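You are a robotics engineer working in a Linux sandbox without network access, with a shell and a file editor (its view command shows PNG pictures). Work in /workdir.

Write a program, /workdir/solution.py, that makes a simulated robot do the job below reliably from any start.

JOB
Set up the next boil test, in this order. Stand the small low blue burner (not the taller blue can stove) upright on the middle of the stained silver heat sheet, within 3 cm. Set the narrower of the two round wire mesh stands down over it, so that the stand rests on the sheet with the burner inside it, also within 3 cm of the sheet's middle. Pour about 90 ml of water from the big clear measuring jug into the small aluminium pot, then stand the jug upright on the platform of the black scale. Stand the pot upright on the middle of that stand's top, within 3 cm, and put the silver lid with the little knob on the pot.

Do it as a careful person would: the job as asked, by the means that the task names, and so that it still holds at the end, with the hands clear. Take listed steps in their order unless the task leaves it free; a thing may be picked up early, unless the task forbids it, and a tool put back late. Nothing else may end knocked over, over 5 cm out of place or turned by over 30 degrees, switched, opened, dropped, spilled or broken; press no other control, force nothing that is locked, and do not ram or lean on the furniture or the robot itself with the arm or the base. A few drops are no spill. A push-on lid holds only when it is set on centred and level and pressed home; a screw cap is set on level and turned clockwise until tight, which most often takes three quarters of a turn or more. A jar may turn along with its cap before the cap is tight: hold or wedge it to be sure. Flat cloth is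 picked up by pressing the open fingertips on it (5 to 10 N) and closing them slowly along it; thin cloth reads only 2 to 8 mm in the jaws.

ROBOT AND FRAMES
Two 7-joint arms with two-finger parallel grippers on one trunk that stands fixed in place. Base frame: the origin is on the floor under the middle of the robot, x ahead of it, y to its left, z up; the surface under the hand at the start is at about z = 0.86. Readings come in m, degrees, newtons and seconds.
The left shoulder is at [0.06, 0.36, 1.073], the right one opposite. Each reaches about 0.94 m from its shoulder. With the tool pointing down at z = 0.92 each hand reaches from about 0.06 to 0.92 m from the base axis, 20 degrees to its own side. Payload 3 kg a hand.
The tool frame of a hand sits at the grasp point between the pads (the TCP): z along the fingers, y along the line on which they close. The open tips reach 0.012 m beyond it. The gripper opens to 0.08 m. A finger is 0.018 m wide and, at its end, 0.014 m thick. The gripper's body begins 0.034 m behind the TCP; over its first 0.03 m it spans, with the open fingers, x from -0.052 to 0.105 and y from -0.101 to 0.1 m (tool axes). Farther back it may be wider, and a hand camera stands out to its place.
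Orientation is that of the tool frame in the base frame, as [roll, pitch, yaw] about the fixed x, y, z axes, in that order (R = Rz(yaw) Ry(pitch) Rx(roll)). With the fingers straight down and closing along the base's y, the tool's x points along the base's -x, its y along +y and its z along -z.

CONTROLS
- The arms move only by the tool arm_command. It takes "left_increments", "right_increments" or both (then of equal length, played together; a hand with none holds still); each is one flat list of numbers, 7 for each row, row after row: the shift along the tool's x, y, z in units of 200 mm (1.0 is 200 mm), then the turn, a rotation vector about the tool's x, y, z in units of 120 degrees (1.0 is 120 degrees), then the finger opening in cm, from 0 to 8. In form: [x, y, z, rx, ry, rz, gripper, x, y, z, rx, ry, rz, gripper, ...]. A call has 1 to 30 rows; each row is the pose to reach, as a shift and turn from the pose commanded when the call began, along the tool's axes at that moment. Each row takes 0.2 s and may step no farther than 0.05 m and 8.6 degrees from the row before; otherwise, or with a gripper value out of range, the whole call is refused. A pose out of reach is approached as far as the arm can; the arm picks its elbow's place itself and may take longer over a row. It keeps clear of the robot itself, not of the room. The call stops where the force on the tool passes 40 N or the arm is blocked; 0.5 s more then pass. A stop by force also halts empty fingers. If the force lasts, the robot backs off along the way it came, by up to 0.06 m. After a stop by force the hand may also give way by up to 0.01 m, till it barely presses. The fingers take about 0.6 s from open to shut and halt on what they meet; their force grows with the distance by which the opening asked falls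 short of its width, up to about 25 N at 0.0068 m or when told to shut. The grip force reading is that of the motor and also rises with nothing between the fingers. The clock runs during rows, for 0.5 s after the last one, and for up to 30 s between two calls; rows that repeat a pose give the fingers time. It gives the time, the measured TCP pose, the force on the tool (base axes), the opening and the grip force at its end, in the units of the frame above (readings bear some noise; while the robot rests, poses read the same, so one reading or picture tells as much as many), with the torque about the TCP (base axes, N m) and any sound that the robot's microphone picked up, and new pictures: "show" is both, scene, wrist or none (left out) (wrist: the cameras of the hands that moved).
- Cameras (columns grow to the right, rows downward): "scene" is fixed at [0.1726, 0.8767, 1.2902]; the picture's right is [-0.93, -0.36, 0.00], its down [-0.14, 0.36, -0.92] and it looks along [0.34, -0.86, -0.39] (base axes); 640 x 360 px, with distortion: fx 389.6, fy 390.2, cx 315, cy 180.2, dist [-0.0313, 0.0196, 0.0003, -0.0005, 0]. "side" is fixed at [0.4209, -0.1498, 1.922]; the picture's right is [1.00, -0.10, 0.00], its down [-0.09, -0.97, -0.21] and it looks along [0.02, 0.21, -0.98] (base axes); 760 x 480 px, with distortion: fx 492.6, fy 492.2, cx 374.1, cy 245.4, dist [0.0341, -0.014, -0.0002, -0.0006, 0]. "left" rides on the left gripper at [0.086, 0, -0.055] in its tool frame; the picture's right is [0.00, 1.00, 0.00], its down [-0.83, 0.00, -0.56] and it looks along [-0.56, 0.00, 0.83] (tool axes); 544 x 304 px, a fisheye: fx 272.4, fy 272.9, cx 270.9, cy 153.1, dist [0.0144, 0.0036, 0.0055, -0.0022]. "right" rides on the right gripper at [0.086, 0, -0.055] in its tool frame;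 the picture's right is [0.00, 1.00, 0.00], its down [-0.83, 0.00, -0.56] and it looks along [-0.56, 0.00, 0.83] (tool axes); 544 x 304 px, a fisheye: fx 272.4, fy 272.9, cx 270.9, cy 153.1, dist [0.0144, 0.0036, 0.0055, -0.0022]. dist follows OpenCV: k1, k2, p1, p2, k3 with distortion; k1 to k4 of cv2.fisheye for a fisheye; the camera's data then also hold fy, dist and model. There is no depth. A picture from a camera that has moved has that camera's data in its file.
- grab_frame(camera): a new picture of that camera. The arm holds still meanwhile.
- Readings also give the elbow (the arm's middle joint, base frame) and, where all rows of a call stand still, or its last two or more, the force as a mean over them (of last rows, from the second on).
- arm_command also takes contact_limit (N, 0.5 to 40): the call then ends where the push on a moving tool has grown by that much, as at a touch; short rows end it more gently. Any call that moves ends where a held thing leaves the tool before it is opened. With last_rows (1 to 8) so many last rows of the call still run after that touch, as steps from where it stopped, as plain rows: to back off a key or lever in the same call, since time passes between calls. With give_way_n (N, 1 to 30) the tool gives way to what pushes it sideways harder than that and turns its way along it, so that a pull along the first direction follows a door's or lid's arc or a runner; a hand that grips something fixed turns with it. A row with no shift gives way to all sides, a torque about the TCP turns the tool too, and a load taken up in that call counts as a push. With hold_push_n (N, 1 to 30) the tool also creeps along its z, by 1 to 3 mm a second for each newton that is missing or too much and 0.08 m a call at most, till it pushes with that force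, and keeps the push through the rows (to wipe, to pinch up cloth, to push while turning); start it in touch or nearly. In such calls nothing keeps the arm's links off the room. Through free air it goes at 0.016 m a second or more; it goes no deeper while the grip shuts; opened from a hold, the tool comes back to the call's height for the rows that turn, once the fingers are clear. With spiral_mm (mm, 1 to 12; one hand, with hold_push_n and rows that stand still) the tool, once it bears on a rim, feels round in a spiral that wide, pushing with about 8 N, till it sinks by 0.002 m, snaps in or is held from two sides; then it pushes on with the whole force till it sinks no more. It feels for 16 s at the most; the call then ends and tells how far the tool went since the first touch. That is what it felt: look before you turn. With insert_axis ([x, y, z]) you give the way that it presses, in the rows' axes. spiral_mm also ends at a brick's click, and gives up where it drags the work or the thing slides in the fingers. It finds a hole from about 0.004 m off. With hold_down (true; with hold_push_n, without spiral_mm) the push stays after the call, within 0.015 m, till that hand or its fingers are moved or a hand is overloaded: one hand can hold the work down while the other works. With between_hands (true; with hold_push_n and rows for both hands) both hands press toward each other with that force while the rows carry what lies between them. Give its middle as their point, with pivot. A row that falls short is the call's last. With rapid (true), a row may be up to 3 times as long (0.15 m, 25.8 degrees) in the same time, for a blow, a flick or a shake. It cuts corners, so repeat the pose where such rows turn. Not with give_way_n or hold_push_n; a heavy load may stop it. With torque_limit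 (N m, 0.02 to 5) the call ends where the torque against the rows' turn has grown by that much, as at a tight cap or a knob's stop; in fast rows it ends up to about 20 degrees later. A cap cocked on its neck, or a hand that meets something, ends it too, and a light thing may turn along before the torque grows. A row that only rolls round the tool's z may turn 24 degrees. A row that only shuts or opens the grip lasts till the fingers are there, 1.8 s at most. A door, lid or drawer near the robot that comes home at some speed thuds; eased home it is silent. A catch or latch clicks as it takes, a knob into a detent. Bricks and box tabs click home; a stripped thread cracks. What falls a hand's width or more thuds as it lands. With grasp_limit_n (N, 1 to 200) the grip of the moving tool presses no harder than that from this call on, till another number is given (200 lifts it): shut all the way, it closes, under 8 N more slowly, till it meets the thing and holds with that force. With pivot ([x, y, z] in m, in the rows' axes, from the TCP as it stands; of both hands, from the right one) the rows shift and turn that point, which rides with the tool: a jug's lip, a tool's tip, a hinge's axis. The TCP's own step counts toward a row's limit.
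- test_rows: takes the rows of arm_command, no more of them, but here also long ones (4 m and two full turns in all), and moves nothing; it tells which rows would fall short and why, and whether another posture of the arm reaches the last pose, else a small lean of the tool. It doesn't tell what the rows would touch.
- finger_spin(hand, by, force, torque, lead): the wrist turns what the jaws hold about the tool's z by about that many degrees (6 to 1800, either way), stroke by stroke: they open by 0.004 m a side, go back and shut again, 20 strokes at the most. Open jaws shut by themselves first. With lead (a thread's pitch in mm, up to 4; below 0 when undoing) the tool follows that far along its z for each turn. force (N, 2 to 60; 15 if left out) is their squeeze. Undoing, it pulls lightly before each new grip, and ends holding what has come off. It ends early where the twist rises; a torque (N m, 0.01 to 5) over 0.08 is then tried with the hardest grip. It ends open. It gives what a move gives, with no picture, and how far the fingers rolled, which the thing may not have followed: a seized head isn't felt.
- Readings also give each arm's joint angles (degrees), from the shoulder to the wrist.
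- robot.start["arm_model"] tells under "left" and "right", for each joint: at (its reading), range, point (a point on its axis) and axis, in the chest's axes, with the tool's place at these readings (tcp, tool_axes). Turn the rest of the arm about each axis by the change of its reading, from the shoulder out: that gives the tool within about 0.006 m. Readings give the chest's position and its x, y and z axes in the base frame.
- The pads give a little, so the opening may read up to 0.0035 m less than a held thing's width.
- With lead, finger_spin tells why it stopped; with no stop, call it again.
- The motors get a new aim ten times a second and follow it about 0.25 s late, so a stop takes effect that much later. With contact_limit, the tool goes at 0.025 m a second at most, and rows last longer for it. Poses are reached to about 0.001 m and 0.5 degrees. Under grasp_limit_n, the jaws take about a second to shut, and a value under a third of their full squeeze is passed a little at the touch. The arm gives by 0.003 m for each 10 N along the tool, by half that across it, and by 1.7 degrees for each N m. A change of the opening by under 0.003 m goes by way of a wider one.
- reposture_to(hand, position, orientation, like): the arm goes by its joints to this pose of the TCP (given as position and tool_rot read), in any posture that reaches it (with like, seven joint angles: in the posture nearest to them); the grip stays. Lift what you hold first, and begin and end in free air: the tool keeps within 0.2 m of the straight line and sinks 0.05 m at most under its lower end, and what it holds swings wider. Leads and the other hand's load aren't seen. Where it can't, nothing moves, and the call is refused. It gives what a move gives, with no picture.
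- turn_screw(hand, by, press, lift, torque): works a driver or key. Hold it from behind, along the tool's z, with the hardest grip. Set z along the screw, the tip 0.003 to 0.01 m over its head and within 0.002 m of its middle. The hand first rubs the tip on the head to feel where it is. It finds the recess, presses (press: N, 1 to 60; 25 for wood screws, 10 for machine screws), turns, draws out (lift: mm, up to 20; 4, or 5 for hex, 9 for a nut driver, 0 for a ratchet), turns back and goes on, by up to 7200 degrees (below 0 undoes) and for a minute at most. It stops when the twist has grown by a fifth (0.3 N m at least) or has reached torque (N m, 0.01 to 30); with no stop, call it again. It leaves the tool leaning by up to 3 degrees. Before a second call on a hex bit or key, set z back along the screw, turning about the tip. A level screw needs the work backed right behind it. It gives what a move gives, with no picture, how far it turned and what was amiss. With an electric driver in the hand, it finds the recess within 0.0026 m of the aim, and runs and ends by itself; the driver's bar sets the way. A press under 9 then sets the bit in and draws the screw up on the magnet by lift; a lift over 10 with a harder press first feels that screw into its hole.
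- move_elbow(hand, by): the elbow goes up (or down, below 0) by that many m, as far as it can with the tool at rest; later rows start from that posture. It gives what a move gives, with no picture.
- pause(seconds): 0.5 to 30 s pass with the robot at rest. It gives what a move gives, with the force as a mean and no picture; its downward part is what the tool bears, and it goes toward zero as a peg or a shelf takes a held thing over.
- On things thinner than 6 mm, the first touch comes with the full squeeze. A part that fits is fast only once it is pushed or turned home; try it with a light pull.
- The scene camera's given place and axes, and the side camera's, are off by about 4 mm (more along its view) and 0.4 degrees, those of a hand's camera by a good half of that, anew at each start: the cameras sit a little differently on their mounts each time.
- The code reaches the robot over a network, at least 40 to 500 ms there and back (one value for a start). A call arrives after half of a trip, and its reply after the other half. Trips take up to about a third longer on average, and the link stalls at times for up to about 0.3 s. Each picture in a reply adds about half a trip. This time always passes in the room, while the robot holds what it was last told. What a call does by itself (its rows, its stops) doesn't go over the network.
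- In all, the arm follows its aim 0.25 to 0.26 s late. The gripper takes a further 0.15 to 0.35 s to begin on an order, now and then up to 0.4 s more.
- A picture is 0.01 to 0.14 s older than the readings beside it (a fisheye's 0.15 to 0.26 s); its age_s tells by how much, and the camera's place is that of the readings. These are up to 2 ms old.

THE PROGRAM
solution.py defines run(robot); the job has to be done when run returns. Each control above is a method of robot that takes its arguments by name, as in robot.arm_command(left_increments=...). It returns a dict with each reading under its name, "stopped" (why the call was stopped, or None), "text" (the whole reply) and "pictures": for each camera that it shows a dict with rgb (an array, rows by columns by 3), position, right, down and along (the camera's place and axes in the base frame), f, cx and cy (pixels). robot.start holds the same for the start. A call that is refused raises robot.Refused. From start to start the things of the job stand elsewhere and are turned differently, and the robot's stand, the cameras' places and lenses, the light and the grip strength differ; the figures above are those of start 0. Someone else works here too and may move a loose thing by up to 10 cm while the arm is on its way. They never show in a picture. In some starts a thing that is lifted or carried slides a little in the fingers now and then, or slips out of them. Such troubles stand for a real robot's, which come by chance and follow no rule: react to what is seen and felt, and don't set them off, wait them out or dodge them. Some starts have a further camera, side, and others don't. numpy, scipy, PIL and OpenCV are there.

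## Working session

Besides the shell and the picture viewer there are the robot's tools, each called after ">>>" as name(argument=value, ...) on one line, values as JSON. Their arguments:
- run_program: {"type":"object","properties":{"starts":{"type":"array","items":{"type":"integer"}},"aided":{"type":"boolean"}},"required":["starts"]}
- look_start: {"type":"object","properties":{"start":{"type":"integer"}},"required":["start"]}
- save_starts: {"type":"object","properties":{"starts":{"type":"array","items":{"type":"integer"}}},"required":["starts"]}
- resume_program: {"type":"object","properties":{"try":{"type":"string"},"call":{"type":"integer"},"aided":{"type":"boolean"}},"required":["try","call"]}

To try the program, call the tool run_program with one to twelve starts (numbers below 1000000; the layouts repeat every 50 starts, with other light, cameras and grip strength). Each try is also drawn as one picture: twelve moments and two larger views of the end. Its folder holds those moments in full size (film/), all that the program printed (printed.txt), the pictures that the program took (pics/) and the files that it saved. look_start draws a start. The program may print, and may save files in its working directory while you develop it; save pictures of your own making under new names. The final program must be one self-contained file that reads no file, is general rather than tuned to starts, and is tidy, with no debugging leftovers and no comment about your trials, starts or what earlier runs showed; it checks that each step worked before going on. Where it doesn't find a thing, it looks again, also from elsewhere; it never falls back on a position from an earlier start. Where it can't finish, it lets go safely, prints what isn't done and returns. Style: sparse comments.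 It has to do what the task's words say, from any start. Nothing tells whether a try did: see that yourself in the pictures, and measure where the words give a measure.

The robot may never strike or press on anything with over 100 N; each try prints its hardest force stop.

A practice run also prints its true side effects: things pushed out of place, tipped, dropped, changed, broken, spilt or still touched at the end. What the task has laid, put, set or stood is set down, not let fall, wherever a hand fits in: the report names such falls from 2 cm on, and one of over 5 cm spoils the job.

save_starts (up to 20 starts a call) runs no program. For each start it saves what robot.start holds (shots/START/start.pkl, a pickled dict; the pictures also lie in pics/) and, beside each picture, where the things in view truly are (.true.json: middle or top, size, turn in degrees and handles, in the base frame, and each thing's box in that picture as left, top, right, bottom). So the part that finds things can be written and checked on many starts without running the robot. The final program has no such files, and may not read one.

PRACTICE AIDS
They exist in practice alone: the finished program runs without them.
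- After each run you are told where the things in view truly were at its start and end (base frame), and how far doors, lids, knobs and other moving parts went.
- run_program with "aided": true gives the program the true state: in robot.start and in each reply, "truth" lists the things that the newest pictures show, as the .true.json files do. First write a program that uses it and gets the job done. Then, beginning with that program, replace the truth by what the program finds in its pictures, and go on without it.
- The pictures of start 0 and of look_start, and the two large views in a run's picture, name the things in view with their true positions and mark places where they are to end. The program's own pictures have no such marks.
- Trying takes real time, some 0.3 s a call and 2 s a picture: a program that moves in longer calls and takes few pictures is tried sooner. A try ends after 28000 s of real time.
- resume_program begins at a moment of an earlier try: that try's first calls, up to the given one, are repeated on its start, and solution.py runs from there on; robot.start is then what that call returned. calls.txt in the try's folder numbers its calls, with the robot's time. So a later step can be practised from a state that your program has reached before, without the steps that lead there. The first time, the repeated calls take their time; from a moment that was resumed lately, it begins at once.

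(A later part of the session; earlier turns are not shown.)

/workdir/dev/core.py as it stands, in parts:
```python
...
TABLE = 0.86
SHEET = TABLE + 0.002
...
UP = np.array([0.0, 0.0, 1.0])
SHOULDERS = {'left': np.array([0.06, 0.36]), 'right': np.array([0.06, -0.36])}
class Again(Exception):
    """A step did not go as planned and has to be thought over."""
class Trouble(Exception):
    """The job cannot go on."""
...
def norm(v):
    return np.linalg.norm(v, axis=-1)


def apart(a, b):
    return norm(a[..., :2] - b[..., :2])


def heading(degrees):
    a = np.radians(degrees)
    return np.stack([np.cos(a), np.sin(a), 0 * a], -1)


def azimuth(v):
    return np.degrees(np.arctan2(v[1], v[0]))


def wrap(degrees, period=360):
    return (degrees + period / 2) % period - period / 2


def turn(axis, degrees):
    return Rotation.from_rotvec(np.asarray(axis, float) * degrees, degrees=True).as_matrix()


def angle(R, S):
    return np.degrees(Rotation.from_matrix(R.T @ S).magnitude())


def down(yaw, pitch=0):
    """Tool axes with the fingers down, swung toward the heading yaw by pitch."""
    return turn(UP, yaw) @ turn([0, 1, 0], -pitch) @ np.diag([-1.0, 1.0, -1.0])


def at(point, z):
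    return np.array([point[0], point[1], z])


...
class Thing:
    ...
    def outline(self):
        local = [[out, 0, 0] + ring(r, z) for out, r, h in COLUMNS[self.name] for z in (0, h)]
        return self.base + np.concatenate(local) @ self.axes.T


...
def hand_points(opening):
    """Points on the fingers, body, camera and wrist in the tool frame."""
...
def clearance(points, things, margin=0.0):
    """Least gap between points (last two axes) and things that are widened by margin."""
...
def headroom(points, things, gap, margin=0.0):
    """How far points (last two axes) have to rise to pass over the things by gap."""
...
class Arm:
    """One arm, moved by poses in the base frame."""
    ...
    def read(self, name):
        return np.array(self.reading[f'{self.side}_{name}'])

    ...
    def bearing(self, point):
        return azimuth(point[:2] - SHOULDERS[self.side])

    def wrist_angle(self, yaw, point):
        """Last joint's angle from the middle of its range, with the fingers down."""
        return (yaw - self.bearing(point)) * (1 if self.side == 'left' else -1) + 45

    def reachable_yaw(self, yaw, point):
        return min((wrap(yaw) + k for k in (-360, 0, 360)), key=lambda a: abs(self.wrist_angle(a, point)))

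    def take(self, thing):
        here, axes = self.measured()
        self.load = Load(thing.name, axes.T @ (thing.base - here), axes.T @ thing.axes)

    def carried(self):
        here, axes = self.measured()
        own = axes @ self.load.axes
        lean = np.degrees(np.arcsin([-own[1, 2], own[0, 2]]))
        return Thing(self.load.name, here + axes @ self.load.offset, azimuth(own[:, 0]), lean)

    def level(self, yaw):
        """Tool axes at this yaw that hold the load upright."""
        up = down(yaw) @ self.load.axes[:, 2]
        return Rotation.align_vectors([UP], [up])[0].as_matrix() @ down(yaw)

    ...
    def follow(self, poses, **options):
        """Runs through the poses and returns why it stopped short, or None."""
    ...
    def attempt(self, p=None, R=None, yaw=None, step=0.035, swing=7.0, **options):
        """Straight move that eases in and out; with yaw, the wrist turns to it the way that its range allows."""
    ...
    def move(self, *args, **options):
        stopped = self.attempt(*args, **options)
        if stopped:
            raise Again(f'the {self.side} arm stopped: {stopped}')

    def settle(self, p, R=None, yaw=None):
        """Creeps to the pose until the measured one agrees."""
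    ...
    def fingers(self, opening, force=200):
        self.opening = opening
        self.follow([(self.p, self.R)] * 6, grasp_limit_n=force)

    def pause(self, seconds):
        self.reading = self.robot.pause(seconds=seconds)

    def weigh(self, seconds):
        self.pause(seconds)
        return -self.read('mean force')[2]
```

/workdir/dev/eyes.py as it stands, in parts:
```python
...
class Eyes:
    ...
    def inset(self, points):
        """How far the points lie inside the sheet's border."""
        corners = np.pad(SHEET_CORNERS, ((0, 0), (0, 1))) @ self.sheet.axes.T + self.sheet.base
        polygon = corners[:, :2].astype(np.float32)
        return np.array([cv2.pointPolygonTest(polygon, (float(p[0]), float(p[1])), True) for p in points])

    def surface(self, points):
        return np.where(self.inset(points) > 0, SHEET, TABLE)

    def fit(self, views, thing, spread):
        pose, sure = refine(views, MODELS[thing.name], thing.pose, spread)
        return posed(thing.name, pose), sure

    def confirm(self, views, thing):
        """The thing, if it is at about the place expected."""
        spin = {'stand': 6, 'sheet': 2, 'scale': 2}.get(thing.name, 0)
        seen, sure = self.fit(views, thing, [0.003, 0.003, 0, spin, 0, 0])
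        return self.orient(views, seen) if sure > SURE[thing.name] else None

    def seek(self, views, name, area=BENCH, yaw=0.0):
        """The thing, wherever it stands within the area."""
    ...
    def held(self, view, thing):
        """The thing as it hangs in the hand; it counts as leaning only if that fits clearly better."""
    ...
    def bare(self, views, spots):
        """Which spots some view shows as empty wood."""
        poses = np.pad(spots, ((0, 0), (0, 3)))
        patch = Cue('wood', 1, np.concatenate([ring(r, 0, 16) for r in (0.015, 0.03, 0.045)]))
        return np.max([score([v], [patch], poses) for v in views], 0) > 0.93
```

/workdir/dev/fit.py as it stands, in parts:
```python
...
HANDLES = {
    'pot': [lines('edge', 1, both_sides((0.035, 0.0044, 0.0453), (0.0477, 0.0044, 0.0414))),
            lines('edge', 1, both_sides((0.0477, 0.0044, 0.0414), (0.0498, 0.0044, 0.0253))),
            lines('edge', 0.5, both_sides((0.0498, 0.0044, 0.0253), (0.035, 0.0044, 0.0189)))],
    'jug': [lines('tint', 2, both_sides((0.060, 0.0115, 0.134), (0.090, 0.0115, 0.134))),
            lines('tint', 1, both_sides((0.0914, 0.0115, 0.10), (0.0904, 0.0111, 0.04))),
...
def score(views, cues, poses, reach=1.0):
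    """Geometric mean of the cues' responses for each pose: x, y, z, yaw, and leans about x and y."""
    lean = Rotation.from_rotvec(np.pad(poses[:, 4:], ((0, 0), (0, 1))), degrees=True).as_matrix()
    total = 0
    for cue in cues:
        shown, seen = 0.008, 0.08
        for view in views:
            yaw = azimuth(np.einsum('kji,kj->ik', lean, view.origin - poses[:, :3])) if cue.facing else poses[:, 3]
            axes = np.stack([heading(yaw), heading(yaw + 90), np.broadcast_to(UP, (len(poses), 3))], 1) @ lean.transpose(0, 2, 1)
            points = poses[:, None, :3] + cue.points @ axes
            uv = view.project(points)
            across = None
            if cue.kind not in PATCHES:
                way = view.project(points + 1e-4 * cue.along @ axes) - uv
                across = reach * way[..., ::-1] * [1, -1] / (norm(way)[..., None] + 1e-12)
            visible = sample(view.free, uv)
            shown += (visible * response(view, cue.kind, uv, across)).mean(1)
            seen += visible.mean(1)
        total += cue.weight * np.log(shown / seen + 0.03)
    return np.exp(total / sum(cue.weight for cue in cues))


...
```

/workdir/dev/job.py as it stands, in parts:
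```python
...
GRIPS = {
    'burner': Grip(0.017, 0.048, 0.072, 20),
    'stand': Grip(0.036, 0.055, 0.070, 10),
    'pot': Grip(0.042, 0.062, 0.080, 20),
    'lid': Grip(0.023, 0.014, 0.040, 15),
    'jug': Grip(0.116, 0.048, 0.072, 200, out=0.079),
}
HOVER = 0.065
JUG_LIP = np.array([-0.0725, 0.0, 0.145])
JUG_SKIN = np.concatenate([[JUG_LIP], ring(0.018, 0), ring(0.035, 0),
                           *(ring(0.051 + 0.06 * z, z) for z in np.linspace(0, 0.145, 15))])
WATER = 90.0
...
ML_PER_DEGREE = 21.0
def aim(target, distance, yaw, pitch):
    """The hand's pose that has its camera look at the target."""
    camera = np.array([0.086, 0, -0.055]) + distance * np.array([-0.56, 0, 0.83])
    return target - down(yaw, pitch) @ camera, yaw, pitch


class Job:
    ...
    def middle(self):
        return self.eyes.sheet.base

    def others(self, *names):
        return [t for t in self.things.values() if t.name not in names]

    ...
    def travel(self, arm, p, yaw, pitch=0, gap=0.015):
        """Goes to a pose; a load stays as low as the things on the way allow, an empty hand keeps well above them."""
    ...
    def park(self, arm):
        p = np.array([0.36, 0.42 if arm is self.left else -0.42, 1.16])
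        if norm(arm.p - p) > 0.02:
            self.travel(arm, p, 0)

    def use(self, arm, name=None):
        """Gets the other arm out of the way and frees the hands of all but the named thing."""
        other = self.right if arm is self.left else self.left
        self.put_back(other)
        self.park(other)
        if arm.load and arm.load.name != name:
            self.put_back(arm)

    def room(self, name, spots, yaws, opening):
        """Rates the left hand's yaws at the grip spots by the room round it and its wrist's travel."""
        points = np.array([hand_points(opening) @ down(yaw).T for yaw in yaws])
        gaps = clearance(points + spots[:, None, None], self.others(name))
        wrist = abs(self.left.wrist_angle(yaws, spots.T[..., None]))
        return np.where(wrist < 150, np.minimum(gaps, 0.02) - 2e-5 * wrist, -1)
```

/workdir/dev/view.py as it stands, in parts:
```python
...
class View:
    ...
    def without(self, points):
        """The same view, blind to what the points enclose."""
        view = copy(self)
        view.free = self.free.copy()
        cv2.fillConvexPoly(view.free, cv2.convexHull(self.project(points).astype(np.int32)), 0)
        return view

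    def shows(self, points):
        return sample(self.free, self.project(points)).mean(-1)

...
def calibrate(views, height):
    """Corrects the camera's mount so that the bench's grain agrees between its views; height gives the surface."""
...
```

```bash
cd /workdir/dev; python3 - <<'E'
s=open('core.py').read()
s=s.replace("np.arctan2(v[1], v[0])","np.arctan2(v[..., 1], v[..., 0])").replace("azimuth(point[:2] - SHOULDERS[self.side])","azimuth(point[..., :2] - SHOULDERS[self.side])")
open('core.py','w').write(s)
s=open('fit.py').read()
s=s.replace("np.einsum('kji,kj->ik'","np.einsum('kji,kj->ki'")
open('fit.py','w').write(s)
s=open('job.py').read()
s=s[:s.index("    def room(self")]
s+='''    def room(self, name, spots, yaws, opening):
        """Rates the left hand's yaws at each grip spot by the room round the hand and its wrist's travel."""
        points = np.array([hand_points(opening) @ down(yaw).T for yaw in yaws])
        gaps = clearance(points + spots[:, None, None], self.others(name))
        wrist = abs(self.left.wrist_angle(yaws, spots[:, None]))
        return np.where(wrist < 150, np.minimum(gaps, 0.02) - 2e-5 * wrist, -1)

    def roomy_yaw(self, name, base, near, yaws=YAWS, opening=None):
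        grip = GRIPS[name]
        rating = self.room(name, base[None] + grip.height * UP, yaws, opening or grip.opening)[0]
        return yaws[np.argmax(rating - 4e-5 * abs(yaws - near))]

    def free_spots(self, name):
        """Empty, level places in front of the sheet's middle, and how well the left hand gets at them."""
        x, y = np.meshgrid(np.arange(-0.34, -0.05, 0.015), np.arange(-0.36, 0.25, 0.015))
        spots = self.middle + np.stack([x, y, 0 * x], -1).reshape(-1, 3)
        spots[:, 2] = self.eyes.surface(spots)
        reach = apart(spots, SHOULDERS['left'])
        spots = spots[(reach > 0.36) & (reach < 0.72) & (apart(spots, self.middle) > 0.13)]
        spots = spots[(self.eyes.inset(spots) > 0.038) | self.eyes.bare(self.overview, spots)]
        gaps = clearance(spots[:, None], self.others(name))
        spots, gaps = spots[gaps > 0.06], gaps[gaps > 0.06]
        if not len(spots):
            raise Trouble(f'there is no room for the {name}')
        room = self.room(name, spots + GRIPS[name].height * UP, YAWS[::3], GRIPS[name].opening)
        return spots, np.percentile(room, 80, axis=1) + 0.3 * np.minimum(gaps, 0.10)

    # Looking

    def look(self, arm, name=None):
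        """Takes a picture and follows up the things in it; the named one has to be there."""
        view = self.eyes.view(arm)
        if arm.load and arm.load.name not in ('stand', 'jug'):
            view = view.without(arm.carried().outline())
        for thing in self.others('scale'):
            if thing.name == name or self.in_plain_sight(view, thing):
                seen = self.recognise(view, thing)
                if seen:
                    self.things[thing.name] = seen
                    self.missing.discard(thing.name)
                elif thing.name == name:
                    self.missing.add(name)
                    raise Again(f'the {name} is not where it was')
        self.last_view = view
        return self.things.get(name)

    def in_plain_sight(self, view, thing):
        stacked = any(apart(thing.base, t.base) < 0.02 for t in self.others(thing.name))
        return not stacked and view.shows(thing.outline()) > 0.9 and norm(view.origin - thing.base) < 0.4

    def recognise(self, view, thing):
        if thing.name == 'stand' and 'burner' in self.things:
            view = view.without(self.things['burner'].outline())
        seen = self.eyes.confirm([view], thing)
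        if seen is None or apart(seen.base, thing.base) > 0.015:
            area = thing.base[:2] + [[-0.13], [0.13]]
            seen = self.eyes.seek([view], thing.name, area, thing.yaw)
        return seen if seen and view.shows(seen.outline()) > 0.5 else None

    def vantages(self, arm, name):
        side = 1 if arm is self.left else -1
        if name in self.things:
            base = self.things[name].base
            for swing in (0, -70 * side):
                yield aim(base, 0.33, arm.bearing(base) + swing, -15)
        for x, y, yaw in ((0.36, 0.22, 0), (0.48, 0.10, 0), (0.42, 0.40, -30), (0.55, 0.25, -70)):
            yield np.array([x, side * y, 1.17]), side * yaw, -12

    def search(self, name):
        arm = self.right if name in ('jug', 'scale') else self.left
        self.use(arm)
        views = []
        for vantage in self.vantages(arm, name):
            self.travel(arm, *vantage)
            views.append(self.eyes.view(arm))
            seen = self.eyes.seek(views[-2:], name) if len(views) > 1 else None
            if seen:
                self.note(seen)
                return
        raise Trouble(f'the {name} cannot be found')

    def note(self, thing):
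        if thing.name == 'sheet':
            self.eyes.sheet = thing
        else:
            self.things[thing.name] = thing
        self.missing.discard(thing.name)
        return thing

    def spot(self, views, name):
        seen = self.eyes.seek(views, name)
        if seen:
            self.note(seen)
        else:
            self.search(name)

    def survey(self):
        left, right, eyes = self.left, self.right, self.eyes
        right.move([0.36, -0.17, 1.2], down(0, -6), 0)
        left.move([0.35, 0.25, 1.17], down(0, -6), 0)
        lefts, rights = ([eyes.view(arm), eyes.view(Arm(self.robot, arm.side), self.robot.start['pictures'][arm.side])]
                         for arm in (left, right))
        self.spot(lefts + rights, 'sheet')
        self.spot(rights, 'scale')
        self.spot(lefts[:1] + rights, 'jug')
        self.park(left)
        for pose in (aim(self.things['scale'].base + [0, 0.05, 0], 0.3, 60, -10),
                     aim(self.things['jug'].base, 0.36, 0, -28)):
            self.travel(right, *pose)
            rights.append(eyes.view(right))
        self.park(right)
        for pose in (aim(self.middle, 0.27, 0, -8), aim(self.middle, 0.25, -80, -8)):
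            self.travel(left, *pose)
            lefts.append(eyes.view(left))
        for views in (lefts, rights):
            calibrate(views, eyes.surface)
        self.overview = lefts + rights
        for views, thing in ((lefts, eyes.sheet), (rights, self.things['scale']), (rights, self.things['jug'])):
            self.note(eyes.confirm(views, thing) or thing)
        for views, name in ((lefts[2:], 'pot'), (lefts[2:], 'stand'), (lefts[:2] + rights[:1], 'burner'),
                            (lefts[:2] + rights[:1], 'lid')):
            self.spot(views, name)

    # Picking up and setting down

    def grasp_yaw(self, arm, thing, near):
        if thing.name == 'jug':
            usual, mirrored = (arm.reachable_yaw(thing.yaw + s, thing.base) for s in (-90, 90))
            return usual if abs(arm.wrist_angle(usual, GRIPS['jug'].spot(thing))) < 145 else mirrored
        yaws = YAWS
        if thing.name == 'stand':
            yaws = wrap(thing.yaw) + np.array([-360, -180, 0, 180])
        elif thing.name == 'pot':
            yaws = yaws[abs(wrap(yaws - thing.yaw, 180)) < 40]
        return self.roomy_yaw(thing.name, thing.base, near, yaws)

    def hold(self, arm, name, near=None):
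        """Picks the thing up, with the hand's yaw near the given one if there is a choice."""
        self.use(arm, name)
        if arm.load:
            return
        grip, thing = GRIPS[name], self.things[name]
        yaw = self.grasp_yaw(arm, thing, arm.bearing(thing.base) if near is None else near)
        arm.opening = grip.opening
        self.travel(arm, grip.spot(thing) + HOVER * UP, yaw)
        for doubt, above in ((0.015, 0.04), (0.003, 0.035)):
            seen = self.look(arm, name)
            spin = wrap(seen.yaw - thing.yaw, 180 if name == 'stand' else 360)
            if apart(seen.base, thing.base) > doubt or abs(spin) > 15:
                raise Again(f'the {name} has moved')
            thing, yaw = seen, yaw + spin * (name in ('stand', 'jug'))
            arm.settle(grip.spot(thing) + above * UP, down(yaw), yaw)
        start = arm.p
        if not arm.attempt(start - above * UP, step=0.006, contact_limit=4):
            arm.fingers(0, grip.force)
            if abs(arm.read('opening') - grip.width) < 0.005:
                arm.take(thing)
                self.origins[name] = self.things.pop(name), yaw
                arm.move(arm.p + 0.015 * UP, step=0.006)
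                return self.regard_load(arm)
            arm.fingers(grip.opening)
        arm.move(start + 0.02 * UP, step=0.012)
        raise Again(f'the fingers missed the {name}')

    def has_lost_load(self, arm):
        """Tells whether the load has left the fingers, and if so marks it as missing."""
        if not arm.load or arm.read('opening') > 0.004:
            return False
        thing = arm.carried()
        self.things[thing.name] = Thing(thing.name, at(thing.base, TABLE), thing.yaw)
        self.missing.add(thing.name)
        arm.load = None
        arm.attempt(arm.p + HOVER * UP, step=0.015)
        return True

    def regard_load(self, arm):
        """Measures how the load hangs in the hand."""
        view = self.eyes.view(arm)
        name = arm.load.name
        if self.has_lost_load(arm):
            raise Again(f'the {name} slipped out')
        seen = self.eyes.held(view, arm.carried())
        if seen:
            arm.take(seen)

    def set_down(self, arm, base, yaw, above=0.01, opening=None):
        """Lowers the load till it stands with its base at the given point, and lets go."""
        name = arm.load.name
        self.travel(arm, base - down(yaw) @ arm.load.offset + (above + 0.005) * UP, yaw, gap=0.01)
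        for _ in range(3):
            self.regard_load(arm)
            R = arm.level(yaw)
            arm.settle(base - R @ arm.load.offset + above * UP, R)
            start = arm.p
            touched = arm.attempt(start - (above + 0.008) * UP, step=0.003, contact_limit=2)
            if arm.carried().base[2] < base[2] + 0.004 and touched:
                break
            arm.move(start + 0.005 * UP, step=0.006)
        else:
            raise Again(f'the {name} does not come to rest')
        self.things[name] = Thing(name, base, arm.carried().yaw)
        arm.load = None
        arm.fingers(opening or GRIPS[name].opening)
        arm.move(arm.p + HOVER * UP, down(yaw), step=0.012)
        self.look(arm, name)

    def put_back(self, arm):
        if arm.load:
            thing, yaw = self.origins[arm.load.name]
            self.set_down(arm, thing.base, yaw)

    def peek(self, arm, name, yaw):
        """Brings the load beside and above the named thing and measures where that stands."""
        thing = self.things[name]
        aside = min((heading(yaw + s) for s in (-90, 90)), key=lambda way: way[0])
        base = thing.top + 0.015 * UP + 0.02 * heading(yaw) + 0.07 * aside
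        self.travel(arm, base - down(yaw) @ arm.load.offset, yaw)
        seen = self.look(arm, name)
        if apart(seen.base, thing.base) > 0.005:
            raise Again(f'the {name} has moved')
        return seen

    # The steps

    def move_aside(self, name):
        arm = self.left
        self.hold(arm, name)
        spots, rating = self.free_spots(name)
        rating -= 0.05 * apart(spots, arm.p)
        if name == 'pot':
            rating += self.pouring_room(spots, 0.01)
        spot = spots[np.argmax(rating)]
        self.set_down(arm, spot, self.roomy_yaw(name, spot, arm.yaw))

    def pouring_room(self, spots, slack):
        """Rates places for the pot; far below zero where the jug cannot pour into it."""
        fits = ((apart(spots, SHOULDERS['right']) < 0.70 - 2 * slack) & (apart(spots, self.middle) > 0.115 + slack)
                & (spots[..., 0] < self.middle[0] - 0.05 - slack) & (spots[..., 2] < TABLE + 0.01))
        tail = spots - 0.13 * heading(self.right.bearing(spots) - 110)
        return np.where(fits, 0.2 * np.minimum(apart(tail, self.middle), 0.11), -10)

    def place_burner(self):
        arm = self.left
        away = at(self.middle - self.things['stand'].base, 0)
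        if norm(away) < 0.048:
            return self.move_aside('stand')
        spot = self.middle + away / norm(away) * np.clip(0.066 - norm(away), 0, 0.014)
        yaw = self.roomy_yaw('burner', spot, -30, opening=0.06)
        self.hold(arm, 'burner', yaw)
        self.travel(arm, spot - 0.02 * heading(yaw) + 0.07 * UP, yaw)
        self.look(arm)
        if clearance(spot[None], self.others()) < 0.03:
            raise Again('the middle of the sheet is not free')
        self.set_down(arm, spot, yaw, opening=0.06)

    def place_stand(self):
        arm = self.left
        self.hold(arm, 'stand')
        self.set_down(arm, self.peek(arm, 'burner', arm.yaw).base, arm.yaw, above=0.03)

    def pour_path(self, way, yaw, tilts):
        """Poses that tip the jug toward the heading way, its lip over the pot and as low as is safe."""
        arm, load = self.right, self.right.load
        axes = np.array([turn(heading(way + 90), tilt) @ arm.level(yaw) for tilt in tilts])
        lips = at(self.things['pot'].base, 0) + np.interp(tilts, [0, 50], [0.10, -0.008])[:, None] * heading(way)
        places = lips - axes @ (load.offset + load.axes @ JUG_LIP)
        skin = places[:, None] + (load.offset + JUG_SKIN @ load.axes.T) @ axes.transpose(0, 2, 1)
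        heights = np.maximum(headroom(skin, self.others(), 0.017), TABLE + 0.028 - skin[..., 2].min(1))
        heights = np.max(heights - 0.004 * abs(tilts - tilts[:, None]), 1)
        return list(zip(places + heights[:, None] * UP, axes))

    def tip(self, way, yaw, tilt):
        arm = self.right
        slow = tilt - self.pending / ML_PER_DEGREE - 2.5
        tilts = np.concatenate([np.linspace(0, slow - 3, 27), np.linspace(slow - 2, slow, 3),
                                np.linspace(slow, tilt, int((tilt - slow) / 0.2) + 1)])
        path = self.pour_path(way, yaw, tilts)
        arm.move(*path[0], step=0.02)
        stopped = arm.follow(path) or arm.follow(path[-1:] * 12)
        reached = np.argmin([angle(R, arm.R) for _, R in path])
        back = path[:reached + 1][::-1]
        stopped = arm.follow(back[:-30:5] + back[-30:]) or stopped
        if stopped:
            raise Again(f'the pour was cut short: {stopped}')

    def pour(self):
        arm = self.right
        self.hold(arm, 'jug')
        pot = self.things['pot']
        way = arm.bearing(pot.base) - 110
        yaw = arm.reachable_yaw(way + 180 - (arm.carried().yaw - arm.yaw), pot.base)
        watch = pot.base + 0.215 * UP - 0.06 * heading(yaw) + 0.012 * heading(way)
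        self.travel(arm, watch, yaw)
        self.regard_load(arm)
        if apart(self.look(arm, 'pot').base, pot.base) > 0.01:
            raise Again('the pot has moved')
        weight = arm.weigh(30)
        if self.full_weight is None:
            self.full_weight = weight
        self.water = (self.full_weight - weight) / 0.00981
        if self.tilt is not None:
            self.onset = self.tilt - self.water / ML_PER_DEGREE if self.water > 15 else self.tilt - 0.3
        if self.water > WATER - 8:
            self.poured = True
            return
        self.pending = min(WATER - self.water, 35)
        self.tilt = self.onset + (max(self.water, 0) + self.pending) / ML_PER_DEGREE
        self.tip(way, yaw, self.tilt)

    def place_jug(self):
        arm, scale = self.right, self.things['scale']
        self.hold(arm, 'jug')
        yaws = YAWS + 120
        yaws = yaws[abs(arm.wrist_angle(yaws, scale.base)) < 130]
        self.set_down(arm, scale.base, yaws[np.argmin(abs(yaws - arm.yaw))])

    def place_pot(self):
        arm = self.left
        self.hold(arm, 'pot')
        yaw = self.roomy_yaw('pot', self.middle + 0.037 * UP, arm.yaw)
        self.set_down(arm, self.peek(arm, 'stand', yaw).top, yaw)

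    def place_lid(self):
        arm = self.left
        self.hold(arm, 'lid')
        yaw = np.clip(arm.yaw, -60, 30)
        self.set_down(arm, self.peek(arm, 'pot', yaw).base + 0.057 * UP, yaw)

    def stands(self, name, place, within):
        thing = self.things.get(name)
        return thing is not None and apart(thing.base, place) < within and abs(thing.base[2] - place[2]) < 0.006

    def to_do(self):
        """What is left of the job, in order."""
        burner, stand, pot = (self.things.get(name) or self.origins[name][0] for name in ('burner', 'stand', 'pot'))
        steps = [
            ('moving the pot aside', lambda: self.move_aside('pot'),
             self.poured or ('pot' in self.things and self.pouring_room(pot.base, 0) > -1)),
            ('the burner on the sheet', self.place_burner, self.stands('burner', self.middle, 0.022)),
            ('the stand over the burner', self.place_stand,
             self.stands('stand', burner.base, 0.012) and self.stands('stand', self.middle, 0.026)),
            ('the water in the pot', self.pour, self.poured),
            ('the jug on the scale', self.place_jug, self.stands('jug', self.things['scale'].base, 0.012)),
            ('the pot on the stand', self.place_pot, self.stands('pot', stand.top, 0.006)),
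            ('the lid on the pot', self.place_lid, self.stands('lid', pot.top, 0.004))]
        return [(label, step) for label, step, done in steps if not done]

    def work(self):
        self.tilt = None
        self.survey()
        setbacks = 0
        while self.missing or self.to_do():
            try:
                if self.missing:
                    self.search(min(self.missing))
                else:
                    self.to_do()[0][1]()
            except Again as reason:
                self.setback(reason)
                setbacks += 1
                if setbacks > 15:
                    raise Trouble(reason)
        for arm in (self.left, self.right):
            self.park(arm)

    def setback(self, reason):
        for arm in (self.left, self.right):
            arm.pause(1)
            self.has_lost_load(arm)
'''
s=s.replace("HOVER = 0.065\n","HOVER = 0.065\nYAWS = np.arange(-240, 130, 5.0)\n")
open('job.py','w').write(s)
E
cat > aid.py <<'E'


import pickle, time, traceback, sys
NAMES = {'burner': 'small blue burner', 'stand': 'small mesh pot stand', 'pot': 'aluminium pot', 'lid': 'aluminium pot lid', 'jug': 'water jug', 'scale': 'scale platform', 'sheet': 'aluminium heat sheet'}
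T0 = time.time(); LOG = []; CALLS = []; NOW = [0.0]; DBG = []; TRUTH = {}; FRESH = set(); JOB = []
np.set_printoptions(precision=1, suppress=True, linewidth=200)
def debug(*a):
    DBG.append('%.0f/%.0f ' % (NOW[0], time.time() - T0) + ' '.join(str(x) for x in a))
def true_pose(T, name):
    t = T[NAMES[name]]
    if name == 'scale': return np.array([*t['top'], t['yaw'] + 90, 0, 0])
    if name == 'sheet': return np.array([t['centre'][0] + 0.001, t['centre'][1] + 0.0055, SHEET, t['yaw'] + 90, 0, 0])
    hh = {'burner': 0.011, 'lid': 0.0105, 'pot': 0.0293, 'stand': 0.0183, 'jug': 0.0723}[name]
    b = at(t['centre'], t['centre'][2] - hh); yaw = t['yaw']
    if name == 'jug': b = b - 0.0145 * heading(yaw)
    if name == 'pot': b = b - 0.0051 * heading(yaw + 90) - 0.0018 * heading(yaw); yaw += 125
    return np.array([*b, yaw, 0, 0])
def err(t):
    if NAMES[t.name] not in TRUTH: return f'at {t.base * 1000} {t.yaw:.0f}'
    e = t.pose - true_pose(TRUTH, t.name)
    return f"err {e[:3] * 1000}" + (f" {wrap(e[3], 180 if t.name == 'stand' else 360):.0f}d" if t.name not in ('burner', 'lid') else '') + f" tilt {TRUTH[NAMES[t.name]].get('tilt')}" + ('' if NAMES[t.name] in FRESH else ' STALE')
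class Spy:
    def __init__(s, robot): s._r = robot; s.start = robot.start; s.Refused = robot.Refused
    def __getattr__(s, k):
        f = getattr(s._r, k)
        def g(**kw):
            rep = f(**kw)
            if 'time' in rep: NOW[0] = rep['time']
            CALLS.append((k, kw, {a: b for a, b in rep.items() if a != 'pictures'}))
            if rep.get('stopped') and 'as much as was asked' not in rep['stopped']: debug('STOP', rep['stopped'])
            if 'out of reach' in rep.get('text', '') and k != 'test_rows': debug('REACH', rep['text'][:200].replace('\n', ' '))
            if 'sound' in rep.get('text', ''): debug('SOUND', [l for l in rep['text'].split('\n') if 'sound' in l])
            if k == 'grab_frame' and rep.get('truth'):
                now = {t['name']: t for t in rep['truth']}; FRESH.clear(); FRESH.update(now)
                mine = [NAMES[a.load.name] for a in (JOB[0].left, JOB[0].right) if a.load]
                for n, t in now.items():
                    if n in TRUTH and 'centre' in t and norm(np.subtract(t['centre'], TRUTH[n]['centre'])[:2]) > 0.003 and n not in mine:
                        debug('   MOVED', n, TRUTH[n]['centre'], '->', t['centre'], t['yaw'], t.get('tilt'))
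                TRUTH.update(now)
            return rep
        return g
def hook(cls, name, before=None, after=None):
    f = getattr(cls, name)
    def g(self, *a, **k):
        if before: before(self, *a, **k)
        r = f(self, *a, **k)
        if after: after(r, self, *a, **k)
        return r
    setattr(cls, name, g)
def on_view(v, eyes, arm, picture=None):
    f = sys._getframe(2); tag = f.f_code.co_name + '<' + f.f_back.f_code.co_name + '<' + f.f_back.f_back.f_code.co_name
    J = JOB[0]
    LOG.append(dict(tag=tag, cam=arm.side, pic=v.picture, state={k: x for k, x in arm.reading.items() if k not in ('pictures', 'text', 'truth')}, truth=dict(TRUTH), now=list(FRESH), t=NOW[0],
                    load=arm.load and (arm.load.name, arm.carried().pose), things={n: t.pose for n, t in J.things.items()}, water=J.water))
    debug('pic', len(LOG) - 1, tag)
hook(Eyes, 'view', after=on_view)
hook(Eyes, 'fit', after=lambda r, e, views, t, sp: debug('  fit', t.name, f'{r[1]:.2f}', 'shift', (r[0].base - t.base) * 1000, err(r[0]) if not (t.name in HANDLES) else err(r[0]), r[0].lean if sp[4] else ''))
hook(Eyes, 'orient', after=lambda r, e, views, t: t.name in HANDLES and abs(wrap(r.yaw - t.yaw)) > 3 and debug('  orient', t.name, f'{t.yaw:.0f}->{r.yaw:.0f}', err(r)))
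hook(Eyes, 'seek', before=lambda e, views, n, *a: debug('  seek', n))
hook(Arm, 'weigh', after=lambda r, a, s: debug('weigh', s, r))
hook(Arm, 'fingers', after=lambda r, a, o, *f: debug('fingers', o, a.read('opening'), a.load and err(a.carried())))
hook(Job, 'setback', before=lambda j, reason: debug('SETBACK', reason))
hook(Job, 'tip', before=lambda j, *a: debug('tip', np.array(a), 'water', round(j.water, 1), 'onset', round(j.onset, 2)))
for _n in ('survey', 'search', 'move_aside', 'place_burner', 'place_stand', 'pour', 'place_jug', 'place_pot', 'place_lid'):
    hook(Job, _n, before=lambda j, *a, _n=_n: debug('==', _n, *a))
hook(Job, 'set_down', before=lambda j, arm, base, yaw, **k: debug('set_down', arm.load.name, base * 1000, round(yaw)))
_run = globals().get('run')
def run(robot):
    robot = Spy(robot); TRUTH.update({t['name']: t for t in robot.start.get('truth') or []})
    hook(Job, '__init__', after=lambda r, j, rb: JOB.append(j))
    try:
        _run(robot) if _run else Job(robot).work()
    except Exception:
        debug(traceback.format_exc()); print(traceback.format_exc()[-600:])
    debug('end', 'water', round(JOB[0].water, 1), 'setbacks', [d.split(' ', 2)[2][:60] for d in DBG if 'SETBACK' in d])
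    pickle.dump((LOG, {s: (c.mount, c.wood) for s, c in JOB[0].eyes.cameras.items()}), open('log.pkl', 'wb')); pickle.dump(CALLS, open('calls.pkl', 'wb')); open('dbg.txt', 'w').write('\n'.join(DBG) + '\n')
    print(DBG[-1])
E
cat > mk.sh <<'E'
#!/bin/bash
cd /workdir/dev
cat core.py view.py fit.py eyes.py job.py "$@" > ../solution.py
python3 -c "import sys; sys.path.insert(0,'/workdir'); import solution" && python3 -m pyflakes ../solution.py 2>/dev/null | head; wc -l ../solution.py
E
chmod +x mk.sh; ./mk.sh aid.py
```

```text
1159 ../solution.py
```

>>> run_program(starts=[0,1], aided=true)

```text
start 0: the program ran to its end; ended at 1009 s after 583 calls; force stops 0; side effects: water jug is still touched; picture: runs/014_start0/film.png
truly, at the start (base frame, m): small blue burner middle [0.442, 0.072, 0.871], turned -154.0 degrees; aluminium heat sheet middle [0.694, 0.179, 0.861], turned -90.0 degrees; small mesh pot stand middle [0.739, 0.218, 0.88], turned -62.0 degrees; water jug middle [0.54, -0.127, 0.932], turned 0.0 degrees; aluminium pot middle [0.711, 0.113, 0.891], turned -90.0 degrees; scale platform top [0.512, -0.27, 0.878], turned -90.0 degrees; small mesh pot stand top top [0.739, 0.218, 0.898], turned -90.0 degrees; aluminium pot lid middle [0.382, 0.411, 0.87], turned 106.0 degrees; thermometer probe middle [0.856, 0.072, 0.981], turned -90.0 degrees; white bottle cap middle [0.74, -0.195, 0.867], turned -90.0 degrees; kit bin lid middle [0.938, -0.075, 1.023], turned to -0.0 degrees (shut 0.0, open 110.0); enamel mug middle [0.7, -0.32, 0.9], turned -120.0 degrees; braided probe lead middle [0.863, 0.062, 0.937]; clear water bottle middle [0.852, 0.079, 0.958], turned -90.0 degrees; dark weighing dish middle [0.853, -0.032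, 0.875], turned -90.0 degrees; thermometer power button middle [0.847, -0.235, 0.888], slid to -0.0 (shut 0.0, open 0.002)
truly, at the end (base frame, m): small blue burner middle [0.685, 0.176, 0.873], turned -108.0 degrees; aluminium heat sheet middle [0.694, 0.179, 0.861], turned -90.0 degrees; small mesh pot stand middle [0.686, 0.177, 0.88], turned -63.0 degrees; water jug middle [0.516, -0.258, 0.981], turned 88.0 degrees; aluminium pot middle [0.449, 0.197, 0.889], turned -90.0 degrees; scale platform top [0.512, -0.27, 0.878], turned -90.0 degrees; small mesh pot stand top top [0.686, 0.177, 0.898], turned -91.0 degrees; aluminium pot lid middle [0.382, 0.411, 0.87], turned 106.0 degrees; scale power button middle [0.432, -0.227, 0.876], slid to -0.0 (shut 0.0, open 0.002); black digital scale middle [0.49, -0.27, 0.869], turned -90.0 degrees; scale tare button middle [0.432, -0.313, 0.876], slid to -0.0 (shut 0.0, open 0.002); teaspoon middle [0.605, -0.35, 0.867], turned -87.0 degrees; enamel mug middle [0.7, -0.32, 0.9], turned -120.0 degrees; white bottle cap middle [0.74, -0.195, 0.867], turned -90.0 degrees; steel tea infuser middle [0.75, -0.435, 0.912], turned -90.0 degrees; thermometer power button middle [0.847, -0.235, 0.888], slid to -0.0 (shut 0.0, open 0.002)
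truly, parts that move: kit bin lid turns from 0 (shut) to 110 (open) degrees: -0 at the start, -0 to -0 on the way, -0 at the end; thermometer power button slides from 0 (shut) to 2 (open) mm: -0 at the start, -0 to -0 on the way, -0 at the end; scale power button slides from 0 (shut) to 2 (open) mm: -0 at the start, -0 to -0 on the way, -0 at the end; scale tare button slides from 0 (shut) to 2 (open) mm: -0 at the start, -0 to -0 on the way, -0 at the end; lighter trigger slides from 0 (shut) to 3 (open) mm: -0 at the start, -0 to -0 on the way, -0 at the end
^^^^^^^^^^^^^^^^^^^^^^^^^^^^^^^^^^^
  File "solution.py", line 1128, in g
    r = f(self, *a, **k)
  File "solution.py", line 913, in set_down
    raise Again(f'the {name} does not come to rest')
<run_path>.Again: the jug does not come to rest

During handling of the above exception, another exception occurred:

Traceback (most recent call last):
  File "solution.py", line 1154, in run
    _run(robot) if _run else Job(robot).work()
                             ~~~~~~~~~~~~~~~^^
  File "solution.py", line 1075, in work
    raise Trouble(reason)
<run_path>.Trouble: the jug does not come to rest

1009/1881 end water 99.9 setbacks ['the jug does not come to rest', 'the jug does not come to rest', 'the jug does not come to rest', 'the jug does not come to rest', 'the jug does not come to rest', 'the jug does not come to rest', 'the jug does not come to rest', 'the jug does not come to rest', 'the jug does not come to rest', 'the jug does not come to rest', 'the jug does not come to rest', 'the jug does not come to rest', 'the jug does not come to rest', 'the jug does not come to rest', 'the jug does not come to rest', 'the jug does not come to rest']

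start 1: the program ran to its end; ended at 517 s after 206 calls; force stops 0; side effects: none; picture: runs/014_start1/film.png
truly, at the start (base frame, m): small blue burner middle [0.43, 0.164, 0.871], turned 127.0 degrees; aluminium heat sheet middle [0.744, 0.179, 0.861], turned -90.0 degrees; small mesh pot stand middle [0.789, 0.218, 0.88], turned -62.0 degrees; water jug middle [0.453, -0.018, 0.932], turned 64.0 degrees; aluminium pot middle [0.761, 0.113, 0.891], turned -90.0 degrees; scale platform top [0.562, -0.27, 0.878], turned -90.0 degrees; small mesh pot stand top top [0.789, 0.218, 0.898], turned -90.0 degrees; aluminium pot lid middle [0.42, 0.322, 0.87], turned -145.0 degrees; enamel mug middle [0.75, -0.32, 0.9], turned -120.0 degrees; black digital scale middle [0.54, -0.27, 0.869], turned -90.0 degrees; scale power button middle [0.482, -0.227, 0.876], slid to -0.0 (shut 0.0, open 0.002); white bottle cap middle [0.79, -0.195, 0.867], turned -90.0 degrees; scale tare button middle [0.482, -0.313, 0.876], slid to -0.0 (shut 0.0, open 0.002); teaspoon middle [0.655, -0.35, 0.867], turned -87.0 degrees; kit bin lid middle [0.988, -0.075, 1.023], turned to -0.0 degrees (shut 0.0, open 110.0)
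truly, at the end (base frame, m): small blue burner middle [0.737, 0.177, 0.873], turned 138.0 degrees; aluminium heat sheet middle [0.744, 0.179, 0.861], turned -90.0 degrees; small mesh pot stand middle [0.736, 0.178, 0.88], turned -65.0 degrees; water jug middle [0.561, -0.255, 0.95], turned 98.0 degrees; aluminium pot middle [0.651, -0.057, 0.889], turned -87.0 degrees; scale platform top [0.562, -0.27, 0.878], turned -90.0 degrees; small mesh pot stand top top [0.736, 0.178, 0.898], turned -93.0 degrees; aluminium pot lid middle [0.42, 0.322, 0.87], turned -145.0 degrees; black digital scale middle [0.54, -0.27, 0.869], turned -90.0 degrees; scale power button middle [0.482, -0.227, 0.876], slid to -0.0 (shut 0.0, open 0.002); scale tare button middle [0.482, -0.313, 0.876], slid to -0.0 (shut 0.0, open 0.002); teaspoon middle [0.655, -0.35, 0.867], turned -87.0 degrees; enamel mug middle [0.75, -0.32, 0.9], turned -120.0 degrees; white bottle cap middle [0.79, -0.195, 0.867], turned -90.0 degrees; sponge middle [0.69, -0.515, 0.876]; steel tea infuser middle [0.8, -0.435, 0.912], turned -90.0 degrees
truly, parts that move: scale power button slides from 0 (shut) to 2 (open) mm: -0 at the start, -0 to -0 on the way, -0 at the end; scale tare button slides from 0 (shut) to 2 (open) mm: -0 at the start, -0 to -0 on the way, -0 at the end; kit bin lid turns from 0 (shut) to 110 (open) degrees: -0 at the start, -0 to -0 on the way, -0 at the end; thermometer unit button slides from 0 (shut) to 2 (open) mm: -0 at the start, -0 to -0 on the way, -0 at the end; thermometer power button slides from 0 (shut) to 2 (open) mm: -0 at the start, -0 to -0 on the way, -0 at the end
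Traceback (most recent call last):
  File "solution.py", line 1154, in run
    _run(robot) if _run else Job(robot).work()
                             ~~~~~~~~~~~~~~~^^
  File "solution.py", line 1068, in work
    self.search(min(self.missing))
    ~~~~~~~~~~~^^^^^^^^^^^^^^^^^^^
  File "solution.py", line 1128, in g
    r = f(self, *a, **k)
  File "solution.py", line 793, in search
    raise Trouble(f'the {name} cannot be found')
<run_path>.Trouble: the jug cannot be found

516/1009 end water 89.7 setbacks ['the pot has moved', 'the jug is not where it was']
```

```bash
cd /workdir; cut -c1-150 runs/014_start0/dbg.txt | sed -n 1,150p | grep -v "pic "; cat runs/014_start0/calls.txt | tail -5 | cut -c1-300
```

```text
0/0 == survey
8/11   seek sheet
8/17   fit sheet 0.87 shift [0.1 0.1 0. ] err [ 0.2 -0.   0. ] -0d tilt 0 
8/17   seek scale
8/23   fit scale 0.86 shift [ 0.1 -0.   0. ] err [-1.8  1.7  0. ] 0d tilt None 
8/23   seek jug
8/25   fit jug 0.52 shift [-0.1 -0.3  0. ] err [-1.3 -0.4  0.3] 0d tilt 0 
48/70   fit sheet 0.87 shift [-0.9 -1.   0. ] err [-0.7 -1.   0. ] -0d tilt 0 
48/70   fit scale 0.87 shift [ 3.2 -1.5  0. ] err [1.5 0.3 0. ] -0d tilt None 
48/70   fit jug 0.64 shift [0.8 1.1 0. ] err [-0.5  0.6  0.3] 1d tilt 0 
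48/70   seek pot
48/72   fit pot 0.71 shift [-0.7  0.6  0. ] err [-0.9 -0.9  0.3] -35d tilt 0 
48/72   orient pot 0->36 err [-0.9 -0.9  0.3] 1d tilt 0
48/72   seek stand
48/85   fit stand 0.45 shift [-0.4  0.2  0. ] err [ 0.  -0.   0.3] -1d tilt 0 
48/85   seek burner
48/88   fit burner 0.86 shift [0.2 0.  0. ] err [0.1 0.3 0. ] tilt 0 
48/88   seek lid
48/91   fit lid 0.78 shift [0.2 0.5 0. ] err [-0.3 -0.8  0.5] tilt 0 
48/91 == move_aside pot
76/118   fit pot 0.62 shift [0.7 0.5 0. ] err [-0.2 -0.4  0.3] 1d tilt 0 
76/119   fit stand 0.53 shift [-0.1 -0.   0. ] err [-0.1 -0.   0.3] -4d tilt 0 
84/131   fit pot 0.62 shift [-0.1  0.   0. ] err [-0.3 -0.4  0.3] 1d tilt 0 
95/144 fingers 0 0.0622 None
98/150   fit pot 0.65 shift [ 0.4  1.5 -0.4] err [0.1 0.2 0.1] 1d tilt 0 
98/150   fit pot 0.70 shift [-0.2 -3.7 -3.2] err [-0.1 -3.5 -3.1] 1d tilt 0 [-2.   2.6]
98/150 set_down pot [444.3 198.5 860. ] 0
104/160   fit pot 0.61 shift [-0.3 -1.1  0.3] err [-0.7 -1.6  0. ] 2d tilt 0 
104/160   fit pot 0.67 shift [-0.2 -2.2 -3.6] err [-1.  -3.9 -3.6] 2d tilt 0 [-1.9  2.7]
114/173 fingers 0.08 0.0801 None
118/179   fit burner 0.80 shift [-0. -0.  0.] err [0.1 0.3 0. ] tilt 0 
118/179   fit pot 0.78 shift [-0.2  0.5  0. ] err [0.2 0.1 0.3] 1d tilt 0 
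118/179 == place_burner
124/187   fit burner 0.76 shift [-0.4 -0.7  0. ] err [-0.3 -0.3  0. ] tilt 0 
131/198   fit burner 0.74 shift [ 0.1 -0.2  0. ] err [-0.2 -0.5  0. ] tilt 0 
142/215 fingers 0 0.0474 None
145/223   fit burner 0.72 shift [ 1.3 -0.2 -0.7] err [ 1.2 -0.4 -1.1] tilt 0 
145/223   fit burner 0.74 shift [-0.8  0.1  0.3] err [ 0.4 -0.3 -0.8] tilt 0 [-1.9 -1.1]
151/240 set_down burner [686.7 177.6 862. ] 5
154/248   fit burner 0.73 shift [ 0.6 -0.3 -0.4] err [ 2.   0.1 -1.5] tilt 0 
154/248   fit burner 0.73 shift [ 0.1 -0.3  0. ] err [ 2.1 -0.2 -1.5] tilt 0 [-0.7  0. ]
165/268 fingers 0.06 0.0607 None
169/275   fit burner 0.71 shift [-2.2 -1.4  0. ] err [-0.5  0.1  0. ] tilt 0 
169/275 == place_stand
174/285   fit stand 0.53 shift [0.1 0.5 0. ] err [-0.   0.4  0.3] -2d tilt 0 
174/285   fit burner 0.78 shift [0.4 0.4 0. ] err [-0.1  0.6  0. ] tilt 0 
182/299   fit stand 0.55 shift [0.3 0.3 0. ] err [0.2 0.7 0.3] -2d tilt 0 
182/299   fit burner 0.79 shift [0.4 0.4 0. ] err [0.3 1.  0. ] tilt 0 
193/320 fingers 0 0.0549 None
196/331   fit stand 0.67 shift [ 1.1 -0.  -0. ] err [-0.5 -0.2  0.3] -1d tilt 0 
196/331   fit stand 0.67 shift [ 0.1 -0.2 -0.1] err [-0.4 -0.4  0.2] 2d tilt 0 [-0.7  0.9]
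204/351   fit burner 0.73 shift [-1.2 -0.7  0. ] err [-0.9  0.4  0. ] tilt 0 
204/351 set_down stand [684.1 176.4 862. ] -64
208/359   fit stand 0.59 shift [ 0.1 -0.3 -0.3] err [-0.1 -0.1  0.2] -1d tilt 0 
208/359   fit stand 0.59 shift [0. 0. 0.] err [-0.1 -0.1  0.2] -1d tilt 0 [-0.  0.]
220/380 fingers 0.07 0.0697 None
224/388   fit stand 0.46 shift [2.  0.6 0. ] err [ 0.1 -0.1  0.3] -2d tilt 0 
224/388 == pour
234/400   fit jug 0.71 shift [0.7 0.  0. ] err [0.2 0.7 0.3] 1d tilt 0 
241/409   fit jug 0.65 shift [-0.2  0.   0. ] err [-0.   0.7  0.3] -1d tilt 0 
252/419 fingers 0 0.0486 None
255/425   fit jug 0.56 shift [ 5.8 -1.6 -0.7] err [ 2.4 -1.2  2.8] 1d tilt 2 
255/426   fit jug 0.63 shift [-0.2  0.1 -2.3] err [ 2.1 -1.1  0.5] 1d tilt 2 [-0.2 -1. ]
264/440   fit jug 0.49 shift [-2.   0.1 -8.8] err [-3.   2.7 -2.6] 1d tilt 4 
264/440   fit jug 0.56 shift [0.3 0.5 1.5] err [-2.8  3.2 -1.2] 1d tilt 4 [2.7 2. ]
266/445   fit lid 0.79 shift [0.6 0.9 0. ] err [0.3 0.1 0.5] tilt 0 
266/445   fit pot 0.76 shift [-0.   0.4  0. ] err [0.1 0.6 0.3] 1d tilt 0 
266/445   orient pot 36->30 err [0.1 0.6 0.3] -5d tilt 0
297/476 weigh 30 4.47
297/476 tip [-54.5 215.5  61.2] water 0.0 onset 59.5
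323/634 == pour
327/644   fit jug 0.41 shift [  0.2  -1.  -12.6] err [ -2.2   0.7 -14.6] 1d tilt 4 
327/645   fit jug 0.44 shift [1.1 1.  0.7] err [ -1.1   1.7 -13.9] 1d tilt 4 [ 4.4 -5.4]
329/650   fit lid 0.79 shift [-0.1  0.1  0. ] err [0.2 0.2 0.5] tilt 0 
329/650   fit pot 0.75 shift [0.1 0.1 0. ] err [0.2 0.6 0.3] -5d tilt 0 
360/712 weigh 30 3.49
360/712 == place_jug
360/712 set_down jug [ 513.5 -269.7  878. ] 185
367/732   fit jug 0.43 shift [ 0.2  2.3 -0.8] err [ -1.    3.7 -12.2] 4d tilt 4 
367/732   fit jug 0.48 shift [ 0.6  0.1 -0. ] err [ -0.4   3.8 -12.3] 4d tilt 4 [ 7.4 -2.8]
379/756   fit jug 0.44 shift [-0.8 -3.3 -3.3] err [ -0.7   1.5 -16.3] 5d tilt 4 
379/756   fit jug 0.45 shift [-2.4 -1.3 -3.1] err [ -3.1   0.2 -19.4] 5d tilt 4 [-0.4  2.5]
390/774   fit jug 0.44 shift [-0.1 -0.2 -0.1] err [ -1.2   0.9 -15.8] 4d tilt 4 
390/774   fit jug 0.44 shift [-0.6  0.9 -1.6] err [ -1.8   1.8 -17.4] 4d tilt 4 [-0.5  0.2]
400/790 SETBACK the jug does not come to rest
404/796 == place_jug
404/796 set_down jug [ 513.5 -269.7  878. ] 185
406/802   fit jug 0.44 shift [-0.8  0.4 -2.2] err [ -3.1   0.5 -18.3] 4d tilt 4 
406/803   fit jug 0.45 shift [-0.1  0.7  0.6] err [ -3.2   1.3 -17.8] 4d tilt 4 [1.1 0.4]
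418/824   fit jug 0.44 shift [ 0.8 -0.1  0.5] err [ -1.5   0.7 -18. ] 4d tilt 4 
418/825   fit jug 0.44 shift [-2.1 -0.6 -0.5] err [ -3.5   0.1 -18.5] 4d tilt 4 [-0.7  1.1]
430/846   fit jug 0.44 shift [ 0.1 -0.4  1.1] err [ -1.3   0.6 -17.1] 4d tilt 4 
430/846   fit jug 0.45 shift [0.1 1.1 0.7] err [ -1.2   1.7 -16.4] 4d tilt 4 [1.1 0.7]
441/861 SETBACK the jug does not come to rest
445/865 == place_jug
445/865 set_down jug [ 513.5 -269.7  878. ] 185
447/871   fit jug 0.44 shift [-0.9 -0.3 -2. ] err [ -3.8   0.7 -18.3] 4d tilt 4 
447/872   fit jug 0.44 shift [-0.4 -0.2 -0.5] err [ -4.2   0.5 -18.8] 4d tilt 4 [-0.7  0.9]
459/889   fit jug 0.44 shift [0.9 0.8 0.9] err [ -1.4   0.4 -17.8] 4d tilt 4 
459/890   fit jug 0.44 shift [0.3 0.4 2.3] err [ -1.1   0.8 -15.6] 4d tilt 4 [-2.8 -2.1]
471/910   fit jug 0.44 shift [-1.   0.3 -0.4] err [ -2.7   1.7 -18.2] 4d tilt 4 
471/910   fit jug 0.44 shift [ 0.1 -0.8  0.1] err [ -2.6   0.9 -18.1] 4d tilt 4 [-1.3  0.6]
482/925 SETBACK the jug does not come to rest
485/930 == place_jug
485/930 set_down jug [ 513.5 -269.7  878. ] 185
488/938   fit jug 0.44 shift [ 0.2 -1.5 -0.6] err [ -3.5   0.1 -18.9] 4d tilt 4 
488/938   fit jug 0.43 shift [1.5 3.5 4.1] err [ -2.    3.7 -14.8] 4d tilt 4 [ 0.5 -0.7]
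579 1001.2 s arm_command
580 1003.8 s arm_command
581 1005.7 s arm_command
582 1007.5 s pause
583 1009.2 s pause
```

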